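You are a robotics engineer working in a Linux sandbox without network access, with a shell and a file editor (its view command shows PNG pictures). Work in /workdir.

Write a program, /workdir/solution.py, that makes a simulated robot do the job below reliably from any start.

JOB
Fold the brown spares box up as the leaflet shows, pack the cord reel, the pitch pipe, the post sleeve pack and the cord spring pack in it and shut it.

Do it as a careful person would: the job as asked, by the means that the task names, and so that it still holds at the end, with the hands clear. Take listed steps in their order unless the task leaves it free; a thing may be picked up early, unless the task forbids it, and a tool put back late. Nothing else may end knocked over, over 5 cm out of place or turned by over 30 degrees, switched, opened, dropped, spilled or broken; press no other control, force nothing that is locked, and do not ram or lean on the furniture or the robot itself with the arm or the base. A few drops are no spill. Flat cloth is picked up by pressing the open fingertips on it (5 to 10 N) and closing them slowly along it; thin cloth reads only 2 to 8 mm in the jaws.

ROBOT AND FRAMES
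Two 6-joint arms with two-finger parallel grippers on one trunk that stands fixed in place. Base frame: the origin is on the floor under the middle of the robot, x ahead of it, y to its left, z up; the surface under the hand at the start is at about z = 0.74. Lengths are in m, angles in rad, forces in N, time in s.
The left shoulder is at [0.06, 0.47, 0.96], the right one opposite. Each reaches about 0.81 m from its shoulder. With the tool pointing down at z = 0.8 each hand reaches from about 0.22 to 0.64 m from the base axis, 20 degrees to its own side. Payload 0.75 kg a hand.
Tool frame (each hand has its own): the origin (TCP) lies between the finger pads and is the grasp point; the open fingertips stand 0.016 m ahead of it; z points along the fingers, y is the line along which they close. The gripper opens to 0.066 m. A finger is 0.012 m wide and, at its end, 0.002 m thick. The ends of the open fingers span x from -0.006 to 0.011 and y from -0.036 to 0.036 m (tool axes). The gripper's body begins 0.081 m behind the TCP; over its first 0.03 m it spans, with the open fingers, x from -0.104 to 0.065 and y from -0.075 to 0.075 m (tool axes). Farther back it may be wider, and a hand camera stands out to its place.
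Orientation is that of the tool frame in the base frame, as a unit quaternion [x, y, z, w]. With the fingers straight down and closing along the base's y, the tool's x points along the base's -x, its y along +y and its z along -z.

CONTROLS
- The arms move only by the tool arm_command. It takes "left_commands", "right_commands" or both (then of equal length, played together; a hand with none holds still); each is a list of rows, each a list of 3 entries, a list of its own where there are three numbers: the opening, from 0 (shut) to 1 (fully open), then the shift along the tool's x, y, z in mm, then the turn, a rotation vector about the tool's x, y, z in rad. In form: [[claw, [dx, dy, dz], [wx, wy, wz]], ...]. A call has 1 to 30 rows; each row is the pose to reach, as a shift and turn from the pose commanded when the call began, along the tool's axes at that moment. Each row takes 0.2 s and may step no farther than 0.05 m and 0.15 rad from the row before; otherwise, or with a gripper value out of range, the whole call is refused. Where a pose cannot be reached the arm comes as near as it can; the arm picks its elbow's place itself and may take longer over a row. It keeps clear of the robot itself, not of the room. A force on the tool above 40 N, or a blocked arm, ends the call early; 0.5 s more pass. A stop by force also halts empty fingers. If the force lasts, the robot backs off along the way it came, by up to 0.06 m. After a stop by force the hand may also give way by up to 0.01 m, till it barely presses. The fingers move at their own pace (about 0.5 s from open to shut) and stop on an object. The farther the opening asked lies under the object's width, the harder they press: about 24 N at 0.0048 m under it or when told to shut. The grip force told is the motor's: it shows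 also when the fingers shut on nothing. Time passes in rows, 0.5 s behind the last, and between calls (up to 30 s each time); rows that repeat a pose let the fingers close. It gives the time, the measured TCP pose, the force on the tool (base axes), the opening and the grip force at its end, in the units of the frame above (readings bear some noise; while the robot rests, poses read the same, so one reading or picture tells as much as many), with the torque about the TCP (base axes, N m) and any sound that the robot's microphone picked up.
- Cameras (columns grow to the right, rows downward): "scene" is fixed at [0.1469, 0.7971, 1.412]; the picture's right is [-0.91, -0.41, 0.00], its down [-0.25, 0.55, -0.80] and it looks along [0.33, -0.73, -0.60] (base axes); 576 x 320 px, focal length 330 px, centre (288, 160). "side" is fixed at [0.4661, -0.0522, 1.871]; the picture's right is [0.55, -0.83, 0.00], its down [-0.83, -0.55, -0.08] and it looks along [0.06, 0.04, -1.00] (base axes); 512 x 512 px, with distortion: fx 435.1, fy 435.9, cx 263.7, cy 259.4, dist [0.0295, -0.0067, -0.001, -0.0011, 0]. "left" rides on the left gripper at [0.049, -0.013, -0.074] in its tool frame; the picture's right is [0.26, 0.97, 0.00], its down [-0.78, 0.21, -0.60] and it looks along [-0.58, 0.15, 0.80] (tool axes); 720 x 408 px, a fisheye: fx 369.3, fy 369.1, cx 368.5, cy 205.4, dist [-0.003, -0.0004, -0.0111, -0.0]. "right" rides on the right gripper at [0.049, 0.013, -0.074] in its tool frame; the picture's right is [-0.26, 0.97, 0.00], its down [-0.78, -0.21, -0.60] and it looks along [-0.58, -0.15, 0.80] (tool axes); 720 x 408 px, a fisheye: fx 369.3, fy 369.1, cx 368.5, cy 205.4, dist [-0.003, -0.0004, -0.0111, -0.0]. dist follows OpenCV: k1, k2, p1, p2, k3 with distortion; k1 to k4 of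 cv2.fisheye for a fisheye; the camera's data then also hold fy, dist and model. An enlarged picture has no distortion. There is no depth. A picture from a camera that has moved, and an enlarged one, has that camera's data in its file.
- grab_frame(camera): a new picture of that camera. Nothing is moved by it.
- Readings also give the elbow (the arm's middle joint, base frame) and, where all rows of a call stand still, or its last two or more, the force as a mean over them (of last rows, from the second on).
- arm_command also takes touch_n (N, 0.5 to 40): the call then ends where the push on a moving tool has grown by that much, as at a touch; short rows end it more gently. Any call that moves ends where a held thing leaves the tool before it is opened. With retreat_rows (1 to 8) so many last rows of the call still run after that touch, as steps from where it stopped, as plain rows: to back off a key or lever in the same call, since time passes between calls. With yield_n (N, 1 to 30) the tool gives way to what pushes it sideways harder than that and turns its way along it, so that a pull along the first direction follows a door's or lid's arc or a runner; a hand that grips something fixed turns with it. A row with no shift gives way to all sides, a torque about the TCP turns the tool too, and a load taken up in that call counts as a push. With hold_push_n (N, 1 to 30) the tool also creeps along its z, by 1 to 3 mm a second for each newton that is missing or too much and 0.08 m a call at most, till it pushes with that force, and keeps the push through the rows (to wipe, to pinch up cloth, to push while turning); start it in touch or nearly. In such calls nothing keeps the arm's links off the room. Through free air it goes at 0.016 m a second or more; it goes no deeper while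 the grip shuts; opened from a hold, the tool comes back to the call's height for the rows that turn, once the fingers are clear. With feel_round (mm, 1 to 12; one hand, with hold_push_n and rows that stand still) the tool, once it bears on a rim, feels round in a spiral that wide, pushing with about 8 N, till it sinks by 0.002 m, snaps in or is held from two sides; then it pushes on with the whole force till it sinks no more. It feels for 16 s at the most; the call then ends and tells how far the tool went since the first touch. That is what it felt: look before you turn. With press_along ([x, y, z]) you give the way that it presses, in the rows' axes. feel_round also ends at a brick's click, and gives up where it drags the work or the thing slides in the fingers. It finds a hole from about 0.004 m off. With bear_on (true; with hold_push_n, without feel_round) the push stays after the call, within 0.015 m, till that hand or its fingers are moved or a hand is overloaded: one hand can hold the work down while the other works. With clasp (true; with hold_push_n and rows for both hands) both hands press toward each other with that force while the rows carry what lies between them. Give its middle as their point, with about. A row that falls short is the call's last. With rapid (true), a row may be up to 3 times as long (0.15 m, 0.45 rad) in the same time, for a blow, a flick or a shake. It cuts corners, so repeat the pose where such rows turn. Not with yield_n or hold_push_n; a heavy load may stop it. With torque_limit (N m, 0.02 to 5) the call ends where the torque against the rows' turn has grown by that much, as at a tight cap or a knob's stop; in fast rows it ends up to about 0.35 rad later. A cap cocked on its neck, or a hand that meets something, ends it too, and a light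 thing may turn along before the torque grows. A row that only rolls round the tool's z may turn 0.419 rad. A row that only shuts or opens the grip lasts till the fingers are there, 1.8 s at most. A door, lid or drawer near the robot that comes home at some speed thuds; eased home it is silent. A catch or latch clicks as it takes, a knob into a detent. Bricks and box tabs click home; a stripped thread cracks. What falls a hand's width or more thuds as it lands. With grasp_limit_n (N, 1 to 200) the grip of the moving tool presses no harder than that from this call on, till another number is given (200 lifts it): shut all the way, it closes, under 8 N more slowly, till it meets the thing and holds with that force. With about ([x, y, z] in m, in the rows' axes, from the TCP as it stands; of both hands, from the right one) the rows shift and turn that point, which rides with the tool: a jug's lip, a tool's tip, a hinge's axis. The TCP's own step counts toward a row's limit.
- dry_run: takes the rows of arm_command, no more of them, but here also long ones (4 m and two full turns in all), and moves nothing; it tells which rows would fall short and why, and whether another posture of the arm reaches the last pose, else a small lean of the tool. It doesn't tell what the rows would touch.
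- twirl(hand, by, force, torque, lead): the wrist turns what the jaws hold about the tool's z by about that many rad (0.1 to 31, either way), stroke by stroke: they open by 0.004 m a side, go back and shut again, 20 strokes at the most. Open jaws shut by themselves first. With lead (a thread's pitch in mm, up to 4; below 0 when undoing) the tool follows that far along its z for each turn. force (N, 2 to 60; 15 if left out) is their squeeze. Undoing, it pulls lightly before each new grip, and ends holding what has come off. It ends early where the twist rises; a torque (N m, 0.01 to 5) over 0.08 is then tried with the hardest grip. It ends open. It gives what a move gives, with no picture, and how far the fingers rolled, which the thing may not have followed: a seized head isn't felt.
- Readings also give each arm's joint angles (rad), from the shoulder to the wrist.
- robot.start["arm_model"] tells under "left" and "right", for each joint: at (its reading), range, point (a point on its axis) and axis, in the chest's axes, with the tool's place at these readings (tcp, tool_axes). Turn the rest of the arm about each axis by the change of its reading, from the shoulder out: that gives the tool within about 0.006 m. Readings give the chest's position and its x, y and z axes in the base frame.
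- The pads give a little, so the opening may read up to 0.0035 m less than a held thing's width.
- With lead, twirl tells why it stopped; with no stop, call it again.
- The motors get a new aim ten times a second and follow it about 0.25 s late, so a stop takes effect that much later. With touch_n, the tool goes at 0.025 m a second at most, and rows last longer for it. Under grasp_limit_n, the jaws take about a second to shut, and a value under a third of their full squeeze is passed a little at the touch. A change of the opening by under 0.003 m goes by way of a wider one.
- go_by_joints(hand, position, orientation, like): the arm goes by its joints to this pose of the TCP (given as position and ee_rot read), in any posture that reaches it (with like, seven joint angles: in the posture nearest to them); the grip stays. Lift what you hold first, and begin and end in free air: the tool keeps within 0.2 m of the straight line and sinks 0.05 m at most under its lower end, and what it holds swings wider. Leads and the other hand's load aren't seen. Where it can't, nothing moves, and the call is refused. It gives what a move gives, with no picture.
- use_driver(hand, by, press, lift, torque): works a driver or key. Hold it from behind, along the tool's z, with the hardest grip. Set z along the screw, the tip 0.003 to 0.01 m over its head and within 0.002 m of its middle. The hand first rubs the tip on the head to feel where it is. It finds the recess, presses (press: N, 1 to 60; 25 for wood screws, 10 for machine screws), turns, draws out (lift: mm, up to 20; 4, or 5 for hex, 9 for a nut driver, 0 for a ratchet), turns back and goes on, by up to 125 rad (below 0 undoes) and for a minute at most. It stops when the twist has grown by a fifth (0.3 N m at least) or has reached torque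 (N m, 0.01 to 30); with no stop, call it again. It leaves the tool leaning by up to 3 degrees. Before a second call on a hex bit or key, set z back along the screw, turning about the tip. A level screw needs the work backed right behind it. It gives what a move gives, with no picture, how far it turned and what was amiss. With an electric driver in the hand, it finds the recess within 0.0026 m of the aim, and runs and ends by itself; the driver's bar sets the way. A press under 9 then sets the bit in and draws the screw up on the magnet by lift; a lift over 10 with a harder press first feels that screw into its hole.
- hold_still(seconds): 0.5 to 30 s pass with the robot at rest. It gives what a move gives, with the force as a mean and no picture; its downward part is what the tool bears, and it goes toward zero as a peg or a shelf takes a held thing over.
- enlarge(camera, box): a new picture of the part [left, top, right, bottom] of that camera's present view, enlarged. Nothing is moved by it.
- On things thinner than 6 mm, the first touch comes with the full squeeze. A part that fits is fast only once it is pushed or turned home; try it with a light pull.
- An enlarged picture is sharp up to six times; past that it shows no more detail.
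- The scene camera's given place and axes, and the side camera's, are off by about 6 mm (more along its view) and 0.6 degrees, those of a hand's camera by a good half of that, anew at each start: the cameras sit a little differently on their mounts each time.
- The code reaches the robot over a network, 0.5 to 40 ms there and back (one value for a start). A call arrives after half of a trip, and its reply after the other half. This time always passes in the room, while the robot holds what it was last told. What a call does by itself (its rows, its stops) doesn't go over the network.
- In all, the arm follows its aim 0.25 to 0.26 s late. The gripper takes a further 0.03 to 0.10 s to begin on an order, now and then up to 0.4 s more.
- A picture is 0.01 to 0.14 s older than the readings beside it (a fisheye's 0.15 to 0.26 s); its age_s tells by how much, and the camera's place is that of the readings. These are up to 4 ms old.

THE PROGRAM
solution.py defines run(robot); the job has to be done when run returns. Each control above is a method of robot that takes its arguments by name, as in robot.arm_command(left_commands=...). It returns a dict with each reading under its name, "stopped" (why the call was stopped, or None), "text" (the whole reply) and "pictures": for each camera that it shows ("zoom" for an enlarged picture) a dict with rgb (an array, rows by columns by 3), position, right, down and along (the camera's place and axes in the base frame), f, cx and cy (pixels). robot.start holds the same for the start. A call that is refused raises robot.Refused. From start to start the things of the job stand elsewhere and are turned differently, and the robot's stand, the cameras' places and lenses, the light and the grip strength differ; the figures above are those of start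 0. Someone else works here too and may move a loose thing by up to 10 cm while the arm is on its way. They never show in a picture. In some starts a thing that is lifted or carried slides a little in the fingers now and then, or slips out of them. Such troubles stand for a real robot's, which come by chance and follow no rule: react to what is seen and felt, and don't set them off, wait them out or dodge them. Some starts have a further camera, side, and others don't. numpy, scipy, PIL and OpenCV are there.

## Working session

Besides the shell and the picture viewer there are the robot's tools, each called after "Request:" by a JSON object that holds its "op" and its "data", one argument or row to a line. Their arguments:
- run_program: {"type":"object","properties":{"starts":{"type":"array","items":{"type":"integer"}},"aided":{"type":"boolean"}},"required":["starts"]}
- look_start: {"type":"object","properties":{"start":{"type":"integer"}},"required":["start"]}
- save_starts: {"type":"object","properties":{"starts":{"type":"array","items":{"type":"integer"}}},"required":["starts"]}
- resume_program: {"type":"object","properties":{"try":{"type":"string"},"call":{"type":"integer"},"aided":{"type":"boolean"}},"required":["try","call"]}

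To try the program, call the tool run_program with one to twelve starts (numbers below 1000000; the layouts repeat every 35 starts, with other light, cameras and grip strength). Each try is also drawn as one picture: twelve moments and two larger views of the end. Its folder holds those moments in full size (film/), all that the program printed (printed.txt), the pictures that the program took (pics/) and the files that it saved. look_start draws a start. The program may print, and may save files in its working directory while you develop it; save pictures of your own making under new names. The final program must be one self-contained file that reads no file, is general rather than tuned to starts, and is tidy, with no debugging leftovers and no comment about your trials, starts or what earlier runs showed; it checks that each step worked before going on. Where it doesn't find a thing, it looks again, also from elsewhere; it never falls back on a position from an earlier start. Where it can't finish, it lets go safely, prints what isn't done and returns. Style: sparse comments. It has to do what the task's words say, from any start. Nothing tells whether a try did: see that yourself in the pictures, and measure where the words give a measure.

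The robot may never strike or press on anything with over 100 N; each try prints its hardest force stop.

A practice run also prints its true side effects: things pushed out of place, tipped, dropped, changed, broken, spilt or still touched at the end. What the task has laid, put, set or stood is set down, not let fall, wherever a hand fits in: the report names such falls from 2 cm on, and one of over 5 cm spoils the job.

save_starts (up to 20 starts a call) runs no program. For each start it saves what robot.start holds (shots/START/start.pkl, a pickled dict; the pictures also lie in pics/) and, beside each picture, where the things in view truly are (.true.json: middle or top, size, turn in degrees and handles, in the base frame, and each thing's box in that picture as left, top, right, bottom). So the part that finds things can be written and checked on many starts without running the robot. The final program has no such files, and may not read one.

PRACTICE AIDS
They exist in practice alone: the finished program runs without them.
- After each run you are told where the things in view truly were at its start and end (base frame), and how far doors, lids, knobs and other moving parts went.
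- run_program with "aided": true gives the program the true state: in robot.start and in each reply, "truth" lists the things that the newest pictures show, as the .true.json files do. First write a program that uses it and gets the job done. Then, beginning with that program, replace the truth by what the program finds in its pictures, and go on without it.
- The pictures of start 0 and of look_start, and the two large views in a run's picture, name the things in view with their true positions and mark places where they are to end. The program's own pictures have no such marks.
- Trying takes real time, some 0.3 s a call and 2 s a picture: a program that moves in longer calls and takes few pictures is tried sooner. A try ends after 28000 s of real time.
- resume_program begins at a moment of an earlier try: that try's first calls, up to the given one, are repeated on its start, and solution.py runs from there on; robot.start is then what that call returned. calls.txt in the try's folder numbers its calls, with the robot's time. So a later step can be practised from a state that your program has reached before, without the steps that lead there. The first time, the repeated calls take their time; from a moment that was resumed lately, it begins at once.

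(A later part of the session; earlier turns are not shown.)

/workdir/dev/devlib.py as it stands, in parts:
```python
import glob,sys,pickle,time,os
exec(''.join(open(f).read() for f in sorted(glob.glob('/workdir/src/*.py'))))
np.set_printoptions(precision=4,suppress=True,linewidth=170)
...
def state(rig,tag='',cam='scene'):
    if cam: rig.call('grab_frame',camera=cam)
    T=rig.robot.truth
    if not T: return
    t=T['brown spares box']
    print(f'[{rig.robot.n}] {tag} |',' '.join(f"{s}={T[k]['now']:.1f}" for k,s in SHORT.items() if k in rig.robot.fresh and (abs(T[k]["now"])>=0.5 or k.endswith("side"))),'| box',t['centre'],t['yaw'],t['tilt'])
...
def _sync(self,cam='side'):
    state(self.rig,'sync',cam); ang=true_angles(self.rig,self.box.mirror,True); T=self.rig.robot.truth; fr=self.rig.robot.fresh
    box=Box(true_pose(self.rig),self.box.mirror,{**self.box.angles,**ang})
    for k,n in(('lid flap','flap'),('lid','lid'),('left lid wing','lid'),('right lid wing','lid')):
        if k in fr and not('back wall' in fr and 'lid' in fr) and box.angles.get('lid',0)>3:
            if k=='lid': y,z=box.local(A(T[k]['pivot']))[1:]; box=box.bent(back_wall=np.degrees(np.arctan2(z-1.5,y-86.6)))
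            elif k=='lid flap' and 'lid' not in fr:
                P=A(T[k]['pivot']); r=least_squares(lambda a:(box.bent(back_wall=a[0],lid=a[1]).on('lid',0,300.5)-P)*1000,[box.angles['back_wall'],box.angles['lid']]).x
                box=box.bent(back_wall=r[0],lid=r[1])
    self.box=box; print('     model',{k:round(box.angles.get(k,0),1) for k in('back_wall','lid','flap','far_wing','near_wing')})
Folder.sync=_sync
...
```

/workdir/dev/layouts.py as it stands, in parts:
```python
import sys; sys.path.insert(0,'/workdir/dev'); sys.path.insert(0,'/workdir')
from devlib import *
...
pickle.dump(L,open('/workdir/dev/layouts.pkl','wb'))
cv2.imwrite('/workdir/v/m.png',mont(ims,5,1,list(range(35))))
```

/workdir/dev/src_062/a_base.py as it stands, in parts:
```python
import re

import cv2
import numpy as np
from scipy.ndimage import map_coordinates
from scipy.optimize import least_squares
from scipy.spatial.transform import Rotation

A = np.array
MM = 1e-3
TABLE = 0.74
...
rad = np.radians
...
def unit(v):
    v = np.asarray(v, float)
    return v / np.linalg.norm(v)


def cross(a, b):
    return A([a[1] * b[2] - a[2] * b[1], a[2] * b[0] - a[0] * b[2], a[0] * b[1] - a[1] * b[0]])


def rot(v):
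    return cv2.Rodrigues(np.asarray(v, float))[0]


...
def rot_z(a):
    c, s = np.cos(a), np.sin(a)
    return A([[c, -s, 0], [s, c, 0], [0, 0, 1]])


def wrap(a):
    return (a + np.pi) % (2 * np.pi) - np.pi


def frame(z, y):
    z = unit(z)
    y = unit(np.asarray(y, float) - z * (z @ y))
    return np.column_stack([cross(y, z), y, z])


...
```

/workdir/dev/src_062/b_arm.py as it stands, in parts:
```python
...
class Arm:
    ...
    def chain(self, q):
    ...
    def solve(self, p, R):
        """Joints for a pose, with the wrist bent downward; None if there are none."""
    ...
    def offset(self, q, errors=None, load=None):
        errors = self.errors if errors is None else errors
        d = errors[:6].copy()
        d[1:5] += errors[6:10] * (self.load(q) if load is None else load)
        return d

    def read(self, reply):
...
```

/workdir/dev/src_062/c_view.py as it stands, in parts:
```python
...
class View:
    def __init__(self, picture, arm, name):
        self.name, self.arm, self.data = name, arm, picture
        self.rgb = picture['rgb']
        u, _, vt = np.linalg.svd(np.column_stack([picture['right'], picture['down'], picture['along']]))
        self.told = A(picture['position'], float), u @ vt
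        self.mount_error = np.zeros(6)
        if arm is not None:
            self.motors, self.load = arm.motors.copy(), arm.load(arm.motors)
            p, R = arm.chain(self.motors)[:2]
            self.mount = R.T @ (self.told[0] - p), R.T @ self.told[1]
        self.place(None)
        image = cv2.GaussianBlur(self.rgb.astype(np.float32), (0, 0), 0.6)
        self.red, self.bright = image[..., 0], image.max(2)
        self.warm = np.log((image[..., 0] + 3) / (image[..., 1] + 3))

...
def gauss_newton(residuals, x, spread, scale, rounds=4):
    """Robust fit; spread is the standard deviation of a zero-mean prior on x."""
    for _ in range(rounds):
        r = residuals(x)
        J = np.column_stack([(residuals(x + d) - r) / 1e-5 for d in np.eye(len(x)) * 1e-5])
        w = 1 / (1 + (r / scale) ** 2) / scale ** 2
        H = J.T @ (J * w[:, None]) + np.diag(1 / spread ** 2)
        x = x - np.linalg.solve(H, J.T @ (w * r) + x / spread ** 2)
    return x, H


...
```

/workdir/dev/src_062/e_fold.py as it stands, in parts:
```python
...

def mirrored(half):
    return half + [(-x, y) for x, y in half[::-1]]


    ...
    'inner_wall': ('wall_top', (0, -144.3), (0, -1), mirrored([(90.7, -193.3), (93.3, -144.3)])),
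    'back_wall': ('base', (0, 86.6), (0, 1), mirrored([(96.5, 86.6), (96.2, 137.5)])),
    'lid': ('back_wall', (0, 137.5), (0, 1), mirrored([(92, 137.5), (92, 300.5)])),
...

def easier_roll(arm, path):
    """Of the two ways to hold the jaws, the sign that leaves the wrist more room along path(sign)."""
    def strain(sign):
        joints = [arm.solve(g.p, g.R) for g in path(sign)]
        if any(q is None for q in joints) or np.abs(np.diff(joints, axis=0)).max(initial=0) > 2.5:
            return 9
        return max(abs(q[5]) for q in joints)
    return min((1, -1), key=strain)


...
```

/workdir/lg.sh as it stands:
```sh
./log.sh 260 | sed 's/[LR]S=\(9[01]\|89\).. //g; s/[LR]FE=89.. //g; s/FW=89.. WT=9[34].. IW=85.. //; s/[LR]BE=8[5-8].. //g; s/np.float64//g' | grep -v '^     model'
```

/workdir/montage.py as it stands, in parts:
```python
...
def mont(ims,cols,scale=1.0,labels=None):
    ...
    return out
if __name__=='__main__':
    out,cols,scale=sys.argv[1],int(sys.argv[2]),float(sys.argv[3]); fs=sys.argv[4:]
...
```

```bash
cd /workdir; mkdir -p dev/old; cp -r src dev/old/src_066; cp dev/devlib.py dev/old/devlib_066.py
# convert the saved views to plain data before the classes change
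cat > /tmp/conv.py <<'E'
import sys; sys.path.insert(0,'/workdir/dev')
from devlib import *
for r in('063','064','065','066'):
    views,box,me=pickle.load(open(f'/workdir/runs/{r}_start5/views.pk','rb'))
    out=[(v.name,v.data,None if v.arm is None else (v.motors,v.arm.errors),me.get(v.name)) for v in views]
    pickle.dump((out,box.pose,box.mirror,box.angles),open(f'/workdir/dev/set_{r}.pk','wb'))
E
python3 /tmp/conv.py; rm src/c_view.py
cat > src/c_box.py <<'E'
# ---------------------------------------------------------------- the box

def mirrored(half):
    return half + [(-x, y) for x, y in half[::-1]]


# parent, a point of the crease, the way out from it, and the outline, all in mm on the flat blank
PANELS = {
    'base': (None, None, None, mirrored([(96.5, -86.6), (96.5, 86.6)])),
    'front_wall': ('base', (0, -86.6), (0, -1), mirrored([(97.8, -137.5), (97.8, -86.6)])),
    'wall_top': ('front_wall', (0, -137.5), (0, -1), mirrored([(93.6, -144.3), (93.6, -137.5)])),
    'inner_wall': ('wall_top', (0, -144.3), (0, -1), mirrored([
        (35.8, -193.3), (37.9, -196.1), (68.8, -196.1), (70.8, -193.3), (90.7, -193.3), (93.3, -144.3)])),
    'back_wall': ('base', (0, 86.6), (0, 1), mirrored([(96.5, 86.6), (96.2, 137.5)])),
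    'lid': ('back_wall', (0, 137.5), (0, 1), mirrored([(92, 137.5), (92, 300.5)])),
    'flap': ('lid', (0, 300.5), (0, 1), mirrored([(86.6, 300.5), (75, 342.5)])),
}
SIDES = {1: 'far', -1: 'near'}
for _s, _name in SIDES.items():
    for _part, _parent, _crease, _out, _outline in (
            ('side', 'base', (96.5, 0), (1, 0), [(96.5, -83.3), (147.3, -83.3), (147.3, 83.3), (96.5, 83.3)]),
            ('front_ear', _name + '_side', (0, -83.3), (0, -1),
             [(99.7, -142.3), (135.4, -142.3), (145.3, -122.3), (145.3, -83.3), (99.7, -83.3)]),
            ('back_ear', _name + '_side', (0, 83.3), (0, 1),
             [(99.7, 83.3), (145.3, 83.3), (145.3, 121.5), (135.4, 141.2), (99.7, 141.2)]),
            ('wing', 'lid', (92, 0), (1, 0), [(92, 144), (100.1, 145.2), (109, 151.2), (117.2, 160.5), (126.1, 173.9),
                                              (134.5, 190.6), (134.5, 276.5), (92, 293.3)])):
        PANELS[f'{_name}_{_part}'] = (_parent, A(_crease) * [_s, 1], A(_out) * [_s, 1], (A(_outline) * [_s, 1])[::_s])
INDEX = {name: k for k, name in enumerate(PANELS)}


def borders(step, phase):
    """Points along the borders of all panels: their panels, places and directions."""
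    rows = []
    for k, (*_, outline) in enumerate(PANELS.values()):
        corners = A(outline, float)
        for a, b in zip(corners, np.roll(corners, -1, 0)):
            n = int(np.ceil(np.linalg.norm(b - a) / step - phase))
            rows += [(k, *(a + (b - a) * (i + phase) / n), 1.5, *unit(b - a), 0) for i in range(n)]
    rows = A(rows)
    return rows[:, 0].astype(int), rows[:, 1:4], rows[:, 4:]


CORNERS, EDGES = borders(50, 0), borders(6, 0.5)


class Box:
    """Box axes, in mm: x towards the side that starts far from the robot, y towards the lid, z up from the table.

    The state is x, y and yaw in the base frame, then the angle of each panel's crease in degrees."""

    def __init__(self, state, mirror=None):
        self.state = np.r_[state, np.zeros(3 + len(PANELS) - len(state))]
        self.pose = self.state[:3]
        self.mirror = mirror or (1 if np.cos(state[2]) > 0 else -1)

    def __getitem__(self, panel):
        return self.state[3 + INDEX[panel]]

    def changed(self, by):
        return Box(self.state + by, self.mirror)

    def placed(self, pose):
        return Box(np.r_[pose, self.state[3:]], self.mirror)

    def bent(self, **angles):
        return Box([*self.pose, *(angles.get(name, self[name]) for name in PANELS)], self.mirror)

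    def moved_to(self, x, y, turn):
        """At x, with y counted towards the front wall and the far side turned that way by turn."""
        yaw = (0 if self.mirror > 0 else np.pi) - self.mirror * rad(turn)
        return self.placed([x, -self.mirror * y, self.pose[2] + wrap(yaw - self.pose[2])])

    def along(self, x, y, z=0.0):
        return rot_z(self.pose[2]) @ [self.mirror * x, y, z]

    def at(self, x, y, z=0.0):
        return A([*self.pose[:2], TABLE]) + self.along(x, y, z) * MM

    def local(self, p):
        return (p - self.at(0, 0)) @ rot_z(self.pose[2]) * [self.mirror, 1, 1] / MM

    def leaning(self, heading, lean):
        return leaning(bearing(self.along(np.cos(rad(heading)), np.sin(rad(heading)))), lean)

    @cached_property
    def frames(self):
        """For each panel, the matrix and shift that take points of the flat blank to the base frame."""
        turns, shifts = [rot_z(self.pose[2]) * [self.mirror, 1, 1] * MM], [self.at(0, 0)]
        for name, (parent, crease, out, _) in list(PANELS.items())[1:]:
            M, shift = turns[INDEX[parent]], shifts[INDEX[parent]]
            turn, crease = rot(A([out[1], -out[0], 0]) * rad(self[name])), A([*crease, 1.5])
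            turns.append(M @ turn)
            shifts.append(shift + M @ (crease - turn @ crease))
        return A(turns), A(shifts)

    def points(self, panels, places):
        return np.einsum('...ij,...j->...i', self.frames[0][panels], places) + self.frames[1][panels]

    def on(self, panel, x, y, z=1.5):
        return self.points(INDEX[panel], A([x, y, z], float))

    def way(self, panel, x, y, z=0.0):
        return unit(self.frames[0][INDEX[panel]] @ [x, y, z])

    def outlines(self):
        return self.points(*CORNERS[:2])


def painted(outlines, shape):
    """The mask of all panels, from their outlines in pixels."""
    mask = np.zeros(shape, np.uint8)
    for corners in np.split(np.round(outlines * 16).astype(np.int32), np.flatnonzero(np.diff(CORNERS[0])) + 1):
        cv2.fillPoly(mask, [corners], 1, shift=4)
    return mask


E
cat > src/d_view.py <<'E'
# ---------------------------------------------------------------- seeing

COARSE = 3


class View:
    """A picture with its camera. Colours are counted from that of the green table."""

    def __init__(self, picture, name, arm, errors):
        self.name, self.arm, self.data = name, arm, picture
        u, _, vt = np.linalg.svd(np.column_stack([picture['right'], picture['down'], picture['along']]))
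        self.mount = A(picture['position'], float), u @ vt
        if arm is not None:
            self.motors, self.load = arm.motors.copy(), arm.load(arm.motors)
            p, R = arm.chain(self.motors)[:2]
            self.mount = R.T @ (self.mount[0] - p), R.T @ self.mount[1]
        self.place(errors)

        image = picture['rgb'].astype(np.float32)
        soft = cv2.GaussianBlur(image, (0, 0), 1.0) + 3
        warm, yellow, bright = np.log(soft[..., 0] / soft[..., 1]), np.log(soft[..., 1] / soft[..., 2]), soft.max(2)
        green = (warm < -0.14) & (yellow > 0.06) & (bright > 55)
        usual = [np.median(c[green]) for c in (warm, yellow, bright)] if green.mean() > 0.01 else [-0.25, 0.21, 130]
        self.warm, self.yellow, self.bright = warm - usual[0], yellow - usual[1], bright / usual[2]
        self.table = (self.warm < 0.13) & (np.abs(self.yellow) < 0.17) & (self.bright > 0.42) & (self.bright < 1.5)
        self.card = (self.warm > 0.27) & (self.warm < 0.75) & (self.yellow > 0.02) & (self.yellow < 0.45) & (self.bright > 0.5)
        self.pale = (self.bright > 1.15) & (self.yellow < 0) & (self.warm < 0.33)
        self.tan = cv2.GaussianBlur(2 * image[..., 0] - image[..., 1] * np.exp(usual[0] + 0.2), (0, 0), 0.6) / usual[2]
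        votes = self.card.astype(np.float32) - (self.table | self.pale)
        self.votes = cv2.resize(votes, None, fx=1 / COARSE, fy=1 / COARSE, interpolation=cv2.INTER_AREA)

    def pose_with(self, errors):
        if self.arm is None:
            return self.mount[0] + errors[:3], rot(errors[3:]) @ self.mount[1]
        p, R = self.arm.chain(self.motors + self.arm.offset(self.motors, errors, self.load))[:2]
        return p + R @ (self.mount[0] + errors[10:13]), R @ rot(errors[13:16]) @ self.mount[1]

    def place(self, errors):
        self.p, self.R = self.pose_with(errors)

    def project(self, points, pose=None):
        p, R = pose or (self.p, self.R)
        v, d = (points - p) @ R, self.data
        r = np.hypot(v[..., 0], v[..., 1]) + 1e-12
        t = np.minimum(np.arctan2(r, v[..., 2]), 1.35)
        scale = (t * np.polyval([*d['dist'][::-1], 1], t * t) if d.get('model') == 'fisheye' else np.tan(t)) / r
        return np.stack([d['f'] * v[..., 0] * scale + d['cx'], d.get('fy', d['f']) * v[..., 1] * scale + d['cy']], -1)

    def covered(self, box):
        """The coarse votes under the box's silhouette, each weighted by its pixel's area there."""
        mask = painted((self.project(box.outlines()) - (COARSE - 1) / 2) / COARSE, self.votes.shape)
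        return self.votes[mask > 0]

    def pixel(self, p):
        return np.linalg.norm(p - self.p) / self.data['f']


def sample(image, uv, order=0):
    return map_coordinates(image, [uv[..., 1], uv[..., 0]], order=order)


def climb(score, x, steps, halvings):
    best = score(x)
    for _ in range(halvings):
        better = True
        while better:
            better = False
            for step in (*steps, *-steps):
                while (new := score(x + step)) > best:
                    best, x, better = new, x + step, True
        steps = steps / 2
    return x, best


def gauss_newton(residuals, x, spread, scale):
    """Robust fit; spread is the standard deviation of a zero-mean prior on x."""
    for _ in range(2):
        r = residuals(x)
        J = np.column_stack([(residuals(x + d) - r) / 1e-5 for d in np.eye(len(x)) * 1e-5])
        w = 1 / (1 + (r / scale) ** 2) / scale ** 2
        x = x - np.linalg.solve(J.T @ (J * w[:, None]) + np.diag(1 / spread ** 2), J.T @ (w * r) + x / spread ** 2)
    return x


class Edges:
    """Where a view shows the step from card to table, sought across the expected silhouette."""

    def __init__(self, view, box, reach):
        panels, places, along = EDGES
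        points = box.points(panels, places)
        sight = view.p - points
        facing = np.sum(box.frames[0][panels, :, 2] * sight, 1) / np.linalg.norm(sight, axis=1) / MM
        places = places + np.sign(facing)[:, None] * Z * 1.5
        uv, ahead, outside = (view.project(box.points(panels, places + d)) for d in (0, along, np.cross(along, Z)))
        n = (ahead - uv)[:, ::-1] * [1, -1] / (np.linalg.norm(ahead - uv, axis=1)[:, None] + 1e-9)
        n *= np.sign(np.sum(n * (outside - uv), 1))[:, None]
        mask = painted(view.project(box.outlines()), view.card.shape)
        free = np.flatnonzero((np.abs(facing) > 0.12) & (sample(mask, uv + 4 * n) + sample(mask, uv + 8 * n) == 0))

        s = np.arange(-reach - 8, reach + 8.1, 0.5)
        line = uv[free, None] + n[free, None] * s[None, :, None]
        card, table, tan = sample(view.card, line), sample(view.table, line), sample(view.tan, line, 1)
        k = np.arange(16, len(s) - 16)
        drop = tan[:, k - 2] - tan[:, k + 2]
        likely = drop * (card[:, k - 6] & table[:, k + 14])
        best = likely.argmax(1)
        i = np.flatnonzero((likely.max(1) > 0.12) & (best > 0) & (best < len(k) - 1))
        a, b, c = (drop[i, best[i] + d] for d in (-1, 0, 1))
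        shift = s[k][best[i]] + np.clip(0.25 * (a - c) / (a - 2 * b + c - 1e-9), -0.5, 0.5)
        i = free[i]
        self.view, self.panels, self.places, self.n = view, panels[i], places[i], n[i]
        self.uv = uv[i] + n[i] * shift[:, None]

    def misses(self, box, pose=None, shift=0):
        return np.sum((self.view.project(box.points(self.panels, self.places), pose) + shift - self.uv) * self.n, 1)


ARM_SPREAD = A([0.015] * 3 + [0.03] * 3 + [0.002, 0.003, 0.005, 0.005] + [0.003] * 3 + [0.007] * 3)
SPREADS = {'left': ARM_SPREAD, 'right': ARM_SPREAD, 'scene': A([0.008] * 3 + [0.01] * 3)}


def calibrate(views, box, errors, reaches):
    """Fits the flat blank's place and the errors of joints and cameras to its outline in all views."""
    spread = np.concatenate([[0.05, 0.05, 0.2], *SPREADS.values()])
    ends = np.cumsum([3, *map(len, SPREADS.values())])
    part = {name: slice(a, b) for name, a, b in zip(SPREADS, ends, ends[1:])}
    x = np.concatenate([np.zeros(3), *(errors[name] for name in SPREADS)])

    def residuals(x):
        moved = box.placed(box.pose + x[:3])
        return np.concatenate([e.misses(moved, e.view.pose_with(x[part[e.view.name]])) for e in edges])

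    for reach in reaches:
        edges = [Edges(v, box.placed(box.pose + x[:3]), reach) for v in views]
        x = gauss_newton(residuals, x, spread, max(1.0, reach / 5))
        for v in views:
            v.place(x[part[v.name]])
    return box.placed(box.pose + x[:3]), {name: x[part[name]] for name in SPREADS}, np.abs(residuals(x))


def overlap(views, box):
    return sum(v.covered(box).sum() * v.pixel(box.at(0, 0)) ** 2 for v in views)


def misfit(views, box):
    """The share of the silhouette that shows the table rather than card."""
    votes = np.concatenate([v.covered(box) for v in views])
    return (np.sum(votes < -0.9) + 20) / (np.sum(np.abs(votes) > 0.9) + 20)


def roughly(views, box, loose=()):
    """Moves the box and its loose creases till it covers the most card and the least table."""
    one = np.eye(len(box.state))
    steps = [one[0] * 0.012, one[1] * 0.012, one[2] * 0.05]
    for name in loose:
        k = 3 + INDEX[name]
        box = max([box] + [box.bent(**{name: a}) for a in range(-40 * (k > 8), 111, 10)], key=lambda b: overlap(views, b))
        steps += [one[k] * 8] + [(one[k] - one[3 + INDEX[child]]) * 8 for child in loose if PANELS[child][0] == name]
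    return box.changed(climb(lambda by: overlap(views, box.changed(by)), 0 * one[0], A(steps), 3)[0])


def exactly(views, box, loose=()):
    """Fits the box to the edges; each view may sit a pixel off."""
    creases = [6.0 if name in loose else 1.0 if abs(box[name]) > 2 else 1e-3 for name in PANELS]
    spread, n = np.r_[0.01, 0.01, 0.05, creases, [0.6] * 2 * len(views)], len(box.state)
    x = np.zeros(len(spread))

    def residuals(x):
        moved = box.changed(x[:n])
        return np.concatenate([e.misses(moved, shift=shift) for e, shift in zip(edges, x[n:].reshape(-1, 2))])

    for reach in 10, 6, 4:
        edges = [Edges(v, box.changed(x[:n]), reach) for v in views]
        x = gauss_newton(residuals, x, spread, max(1.0, reach / 4))
    return box.changed(x[:n]), np.abs(residuals(x))


def ear_angle(views, box, ear):
    """The angle at which the dark cut edge on top of a standing ear is best seen."""
    side, end = (1 if 'far' in ear else -1), (1 if 'back' in ear else -1)
    y = np.arange(92.0, 140.0, 2.0)
    places = np.column_stack([side * np.interp(y, [122, 142], [145.3, 135.4]), end * y, 1.5 + 0 * y])

    def seen(angle):
        points, total = box.bent(**{ear: angle}).points(INDEX[ear], places), 0
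        for v in views:
            uv = v.project(points)
            n = np.gradient(uv, axis=0)[:, ::-1] * [1, -1]
            n *= (2 + 0.0015 / v.pixel(points[0])) / np.linalg.norm(n, axis=1)[:, None]
            line, *beside = (sample(v.bright, uv + n * s, 1) + 1e-3 for s in (0, 1, -1))
            clear = np.min([sample(v.card | v.table, uv + n * s) for s in (1.5, -1.5)], 0)
            total += np.sum(clear * np.clip(np.log(np.sqrt(beside[0] * beside[1]) / line), -0.3, 0.4))
        return total

    angles = np.arange(-60, 131, 1.5)
    scores = A([seen(a) for a in angles])
    return angles[scores.argmax()], scores


E
python3 - <<'E'
import re
s=open('/workdir/src/a_base.py').read()
s=s.replace("import re\n","import re\nfrom functools import cached_property\n").replace("from scipy.optimize import least_squares\n","")
s=s.replace("def frame(z, y):","def bearing(way):\n    return np.degrees(np.arctan2(way[1], way[0]))\n\n\ndef frame(z, y):")
open('/workdir/src/a_base.py','w').write(s)
s=open('/workdir/src/e_fold.py').read()
a=s.index('def mirrored(half)'); b=s.index('def easier_roll')
open('/workdir/src/e_fold.py','w').write(s[:a]+s[b:])
E
cat > /tmp/t1.py <<'E'
import sys; sys.path.insert(0,'/workdir/dev'); sys.path.insert(0,'/workdir')
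from devlib import *
from montage import mont
def load(r):
    out,pose,m,ang=pickle.load(open(f'/workdir/dev/set_{r}.pk','rb')); views=[]
    for name,data,a,me in out:
        if name=='side': continue
        arm=None
        if a: arm=Arm(name); arm.motors,me=a
        views.append(View(data,name,arm,me))
    return views,Box(pose,m).bent(**ang)
def draw(v,box,e=None):
    im=v.data['rgb'][:,:,::-1].copy(); cl=im//3; cl[v.card]=(0,140,255); cl[v.table]=(0,120,0); cl[v.pale]=255
    for c in np.split(v.project(box.outlines()),np.flatnonzero(np.diff(CORNERS[0]))+1): cv2.polylines(im,[(c*16).astype(np.int32)],True,(255,255,0),1,cv2.LINE_AA,4)
    if e is not None:
        for p in e.uv: cv2.circle(im,(int(p[0]*16),int(p[1]*16)),24,(0,0,255),-1,cv2.LINE_AA,4)
    return im,cl
def diff(a,b): return ((a.pose-b.pose)*[1000,1000,57.3]).round(1),{n:round(a[n],1) for n in PANELS if abs(a[n]-b[n])>1.2}
if __name__=='__main__':
  ims=[]
  for r,loose,extra in(('063',['far_side','near_side','far_front_ear','far_back_ear','near_front_ear','near_back_ear'],dict(far_side=86)),('064',['far_side','near_side'],dict(far_side=81)),('065',[],dict(far_front_ear=90)),('066',['back_wall','lid','flap','far_wing','near_wing'],dict(far_front_ear=90,near_front_ear=90))):
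    views,true=load(r); true=true.bent(**extra); print(r,{n:round(true[n],1) for n in loose})
    for use in([0,1,6],[2,3,6],[2,3],[4,5,6]) if r<'065' else([1,3,6],[3,5,6],[1,3,5,6]):
        V=[views[i] for i in use]; t=time.time()
        b=true.changed(np.r_[0.03,-0.02,0.08,[15*(n in loose) for n in PANELS]])
        b=roughly(V,b,loose); t1=time.time()-t; print(' ',use,'rough',*diff(b,true))
        b,res=exactly(V,b,loose); print('      exact',*diff(b,true),len(res),np.median(res).round(2),'misfit',misfit(V,b).round(3),'t',round(t1,1),round(time.time()-t,1))
        if r<'066':
            print('      ears',[(round(true[e]),)+(lambda a,s:(a,s.max().round(1),s[np.abs(np.arange(-60,131,1.5)-a)>12].max().round(1)))(*ear_angle(V,b,e)) for e in PANELS if 'ear' in e].__repr__().replace('np.float64','').replace('np.float32',''))
    if r in('064','066'):
        for i in(3,5,6): ims+=draw(views[i],b,Edges(views[i],b,4))
  cv2.imwrite('/workdir/v/m.png',mont(ims,4,0.65,list(range(len(ims)))))
E
python3 /tmp/t1.py | sed 's/np.float64//g'
```

```text
063 {'far_side': (86.0), 'near_side': (91.4), 'far_front_ear': (-13.8), 'far_back_ear': (-13.8), 'near_front_ear': (-34.8), 'near_back_ear': (-34.8)}
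  [0, 1, 6] rough [ 6.   1.  -1.9] {'far_side': (94.0), 'far_front_ear': (-4.0), 'far_back_ear': (-10.0), 'near_side': (-58.0), 'near_front_ear': (-29.8), 'near_back_ear': (-6.0)}
      exact [-1.8 -2.8 -0.4] {'far_front_ear': (-12.1), 'near_side': (-60.9), 'near_front_ear': (-33.1), 'near_back_ear': (-2.2)} 384 0.3 misfit 0.015 t 1.1 1.4
      ears [(-14, (-12.0), (4.2), (0.3)), (-14, (-28.5), (4.8), (3.6)), (91, (-52.5), (1.7), (0.8)), (-35, (12.0), (2.1), (0.8)), (-35, (3.0), (1.1), (0.7)), (0, (-51.0), (1.6), (0.9))]
  [2, 3, 6] rough [ 6.   1.  -1.1] {'far_side': (94.0), 'far_front_ear': (-6.0), 'far_back_ear': (-10.0), 'near_side': (84.0), 'near_front_ear': (-40.0), 'near_back_ear': (10.0)}
      exact [2.5 2.3 0. ] {'far_side': (89.4), 'near_side': (85.1), 'near_front_ear': (-33.0), 'near_back_ear': (7.4)} 427 0.54 misfit 0.007 t 0.9 1.2
      ears [(-14, (-18.0), (2.4), (1.2)), (-14, (-13.5), (9.1), (1.4)), (91, (103.5), (6.2), (0.6)), (-35, (28.5), (1.6), (0.9)), (-35, (93.0), (1.6), (1.2)), (0, (99.0), (5.7), (3.0))]
  [2, 3] rough [18.   4.  -3.3] {'far_side': (108.0), 'far_front_ear': (-4.0), 'far_back_ear': (20.0), 'near_side': (14.0), 'near_front_ear': (4.0), 'near_back_ear': (16.0)}
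      exact [16.1  1.4 -3.2] {'far_side': (102.4), 'far_front_ear': (-5.1), 'far_back_ear': (20.1), 'near_side': (14.2), 'near_front_ear': (4.0), 'near_back_ear': (16.0)} 146 0.97 misfit 0.03 t 0.8 1.1
      ears [(-14, (6.0), (2.3), (1.6)), (-14, (-18.0), (4.5), (1.8)), (91, (-43.5), (6.3), (4.0)), (-35, (63.0), (1.2), (0.7)), (-35, (-15.0), (0.4), (0.1)), (0, (-40.5), (6.1), (3.4))]
  [4, 5, 6] rough [-3.   4.   0.3] {'far_side': (126.0), 'far_front_ear': (30.0), 'far_back_ear': (10.0), 'near_back_ear': (14.0)}
      exact [-0.7  3.9  0.3] {'far_side': (112.8), 'far_front_ear': (37.8), 'far_back_ear': (0.7), 'near_side': (87.5), 'near_back_ear': (22.5)} 509 0.43 misfit 0.003 t 1.0 1.4
      ears [(-14, (31.5), (1.8), (0.7)), (-14, (-49.5), (1.6), (0.4)), (91, (-43.5), (2.5), (0.8)), (-35, (21.0), (0.7), (0.5)), (-35, (25.5), (1.8), (1.6)), (0, (-40.5), (2.5), (0.8))]
064 {'far_side': (81.0), 'near_side': (88.7)}
  [0, 1, 6] rough [ 3.   1.  -1.1] {'far_side': (88.0), 'near_side': (-56.0)}
      exact [-0.6  0.1 -0.3] {'far_side': (83.5), 'near_side': (-59.0)} 369 0.34 misfit 0.025 t 0.4 0.7
      ears [(92, (97.5), (2.8), (0.4)), (-14, (-22.5), (5.7), (1.4)), (89, (69.0), (1.2), (0.4)), (89, (-40.5), (0.7), (0.1)), (-35, (7.5), (1.3), (1.3)), (0, (64.5), (1.0), (0.7))]
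  [2, 3, 6] rough [ 3.   4.  -0.4] {'far_side': (230.0), 'near_side': (80.0)}
      exact [ 2.6  2.9 -0.4] {'far_side': (232.1), 'near_side': (80.9)} 366 0.63 misfit 0.008 t 0.4 0.8
      ears [(92, (7.5), (0.7), (0.6)), (-14, (120.0), (0.2), (0.2)), (89, (103.5), (2.3), (0.1)), (89, (115.5), (1.7), (1.3)), (-35, (102.0), (1.4), (1.2)), (0, (99.0), (2.1), (1.5))]
  [2, 3] rough [15.   7.  -2.6] {'far_side': (130.0), 'near_side': (56.0)}
      exact [21.9  2.9 -4.4] {'far_side': (128.1), 'near_side': (44.3)} 145 1.06 misfit 0.039 t 0.3 0.6
      ears [(92, (108.0), (3.4), (3.3)), (-14, (-7.5), (5.0), (2.8)), (89, (-33.0), (2.4), (2.0)), (89, (130.5), (1.2), (0.8)), (-35, (103.5), (1.0), (0.0)), (0, (-30.0), (2.2), (1.9))]
  [4, 5, 6] rough [-3.   4.   0.3] {'far_side': (78.0), 'near_side': (90.0)}
      exact [0.2 3.6 0.1] {'far_side': (78.6), 'near_side': (85.0)} 500 0.35 misfit 0.002 t 0.4 0.8
      ears [(92, (90.0), (5.0), (0.8)), (-14, (-12.0), (16.9), (1.8)), (89, (-45.0), (2.1), (0.9)), (89, (108.0), (3.3), (1.9)), (-35, (40.5), (1.9), (1.7)), (0, (-42.0), (2.2), (0.9))]
065 {}
  [1, 3, 6] rough [-0.   7.   0.3] {}
      exact [0.2 5.1 0.3] {'wall_top': (96.9), 'inner_wall': (87.9), 'near_side': (88.7), 'near_front_ear': (88.3)} 453 0.68 misfit 0.001 t 0.2 0.5
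      ears [(90, (99.0), (2.7), (0.8)), (88, (87.0), (6.8), (3.6)), (92, (109.5), (0.4), (0.3)), (90, (24.0), (1.8), (1.4)), (85, (91.5), (3.3), (2.6)), (0, (94.5), (0.5), (0.3))]
  [3, 5, 6] rough [-15.   10.    3.9] {}
      exact [-0.9  5.2  0.6] {'front_wall': (87.6), 'wall_top': (96.7), 'inner_wall': (87.8), 'near_side': (88.9), 'near_front_ear': (88.3)} 439 0.63 misfit 0.002 t 0.2 0.5
      ears [(90, (100.5), (2.6), (0.9)), (88, (87.0), (6.0), (1.6)), (92, (130.5), (1.5), (0.9)), (90, (90.0), (2.4), (2.2)), (85, (91.5), (3.9), (2.6)), (0, (127.5), (0.7), (0.3))]
  [1, 3, 5, 6] rough [-3. 10.  1.] {}
      exact [-0.2  5.5  0.4] {'front_wall': (87.6), 'wall_top': (96.8), 'inner_wall': (87.9), 'near_side': (88.9), 'near_front_ear': (88.3)} 537 0.67 misfit 0.001 t 0.3 0.7
      ears [(90, (100.5), (2.7), (1.3)), (88, (87.0), (6.9), (3.8)), (92, (109.5), (1.1), (0.6)), (90, (91.5), (2.3), (2.0)), (85, (91.5), (2.6), (2.6)), (0, (127.5), (0.8), (0.3))]
066 {'back_wall': (33.0), 'lid': (27.3), 'flap': (61.3), 'far_wing': (90.0), 'near_wing': (91.0)}
  [1, 3, 6] rough [-3. -2.  1.] {'back_wall': (16.0), 'lid': (50.0), 'flap': (96.0), 'far_wing': (150.0), 'near_wing': (86.0)}
      exact [1.8 3.7 0.1] {'front_wall': (87.9), 'wall_top': (96.4), 'inner_wall': (87.8), 'back_wall': (10.4), 'lid': (53.9), 'flap': (88.1), 'far_side': (91.6), 'far_wing': (153.1), 'near_wing': (86.0)} 335 0.72 misfit 0.003 t 1.0 1.4
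  [3, 5, 6] rough [-6.   4.   1.7] {'back_wall': (22.0), 'lid': (42.3), 'flap': (54.0), 'far_wing': (126.0), 'near_wing': (94.0)}
      exact [1.2 5.4 0.1] {'wall_top': (96.4), 'inner_wall': (87.7), 'back_wall': (27.5), 'lid': (32.5), 'flap': (56.7), 'far_side': (92.1), 'far_wing': (128.3), 'near_wing': (94.0)} 348 0.68 misfit 0.004 t 0.8 1.1
  [1, 3, 5, 6] rough [-3.   4.   1.7] {'back_wall': (18.0), 'lid': (46.0), 'flap': (52.0), 'far_wing': (150.0), 'near_wing': (88.0)}
      exact [1.8 6.  0. ] {'wall_top': (96.3), 'inner_wall': (87.6), 'back_wall': (25.5), 'lid': (35.3), 'flap': (54.4), 'far_side': (91.6), 'far_wing': (152.2), 'near_wing': (88.0)} 424 0.7 misfit 0.004 t 1.2 1.6
```

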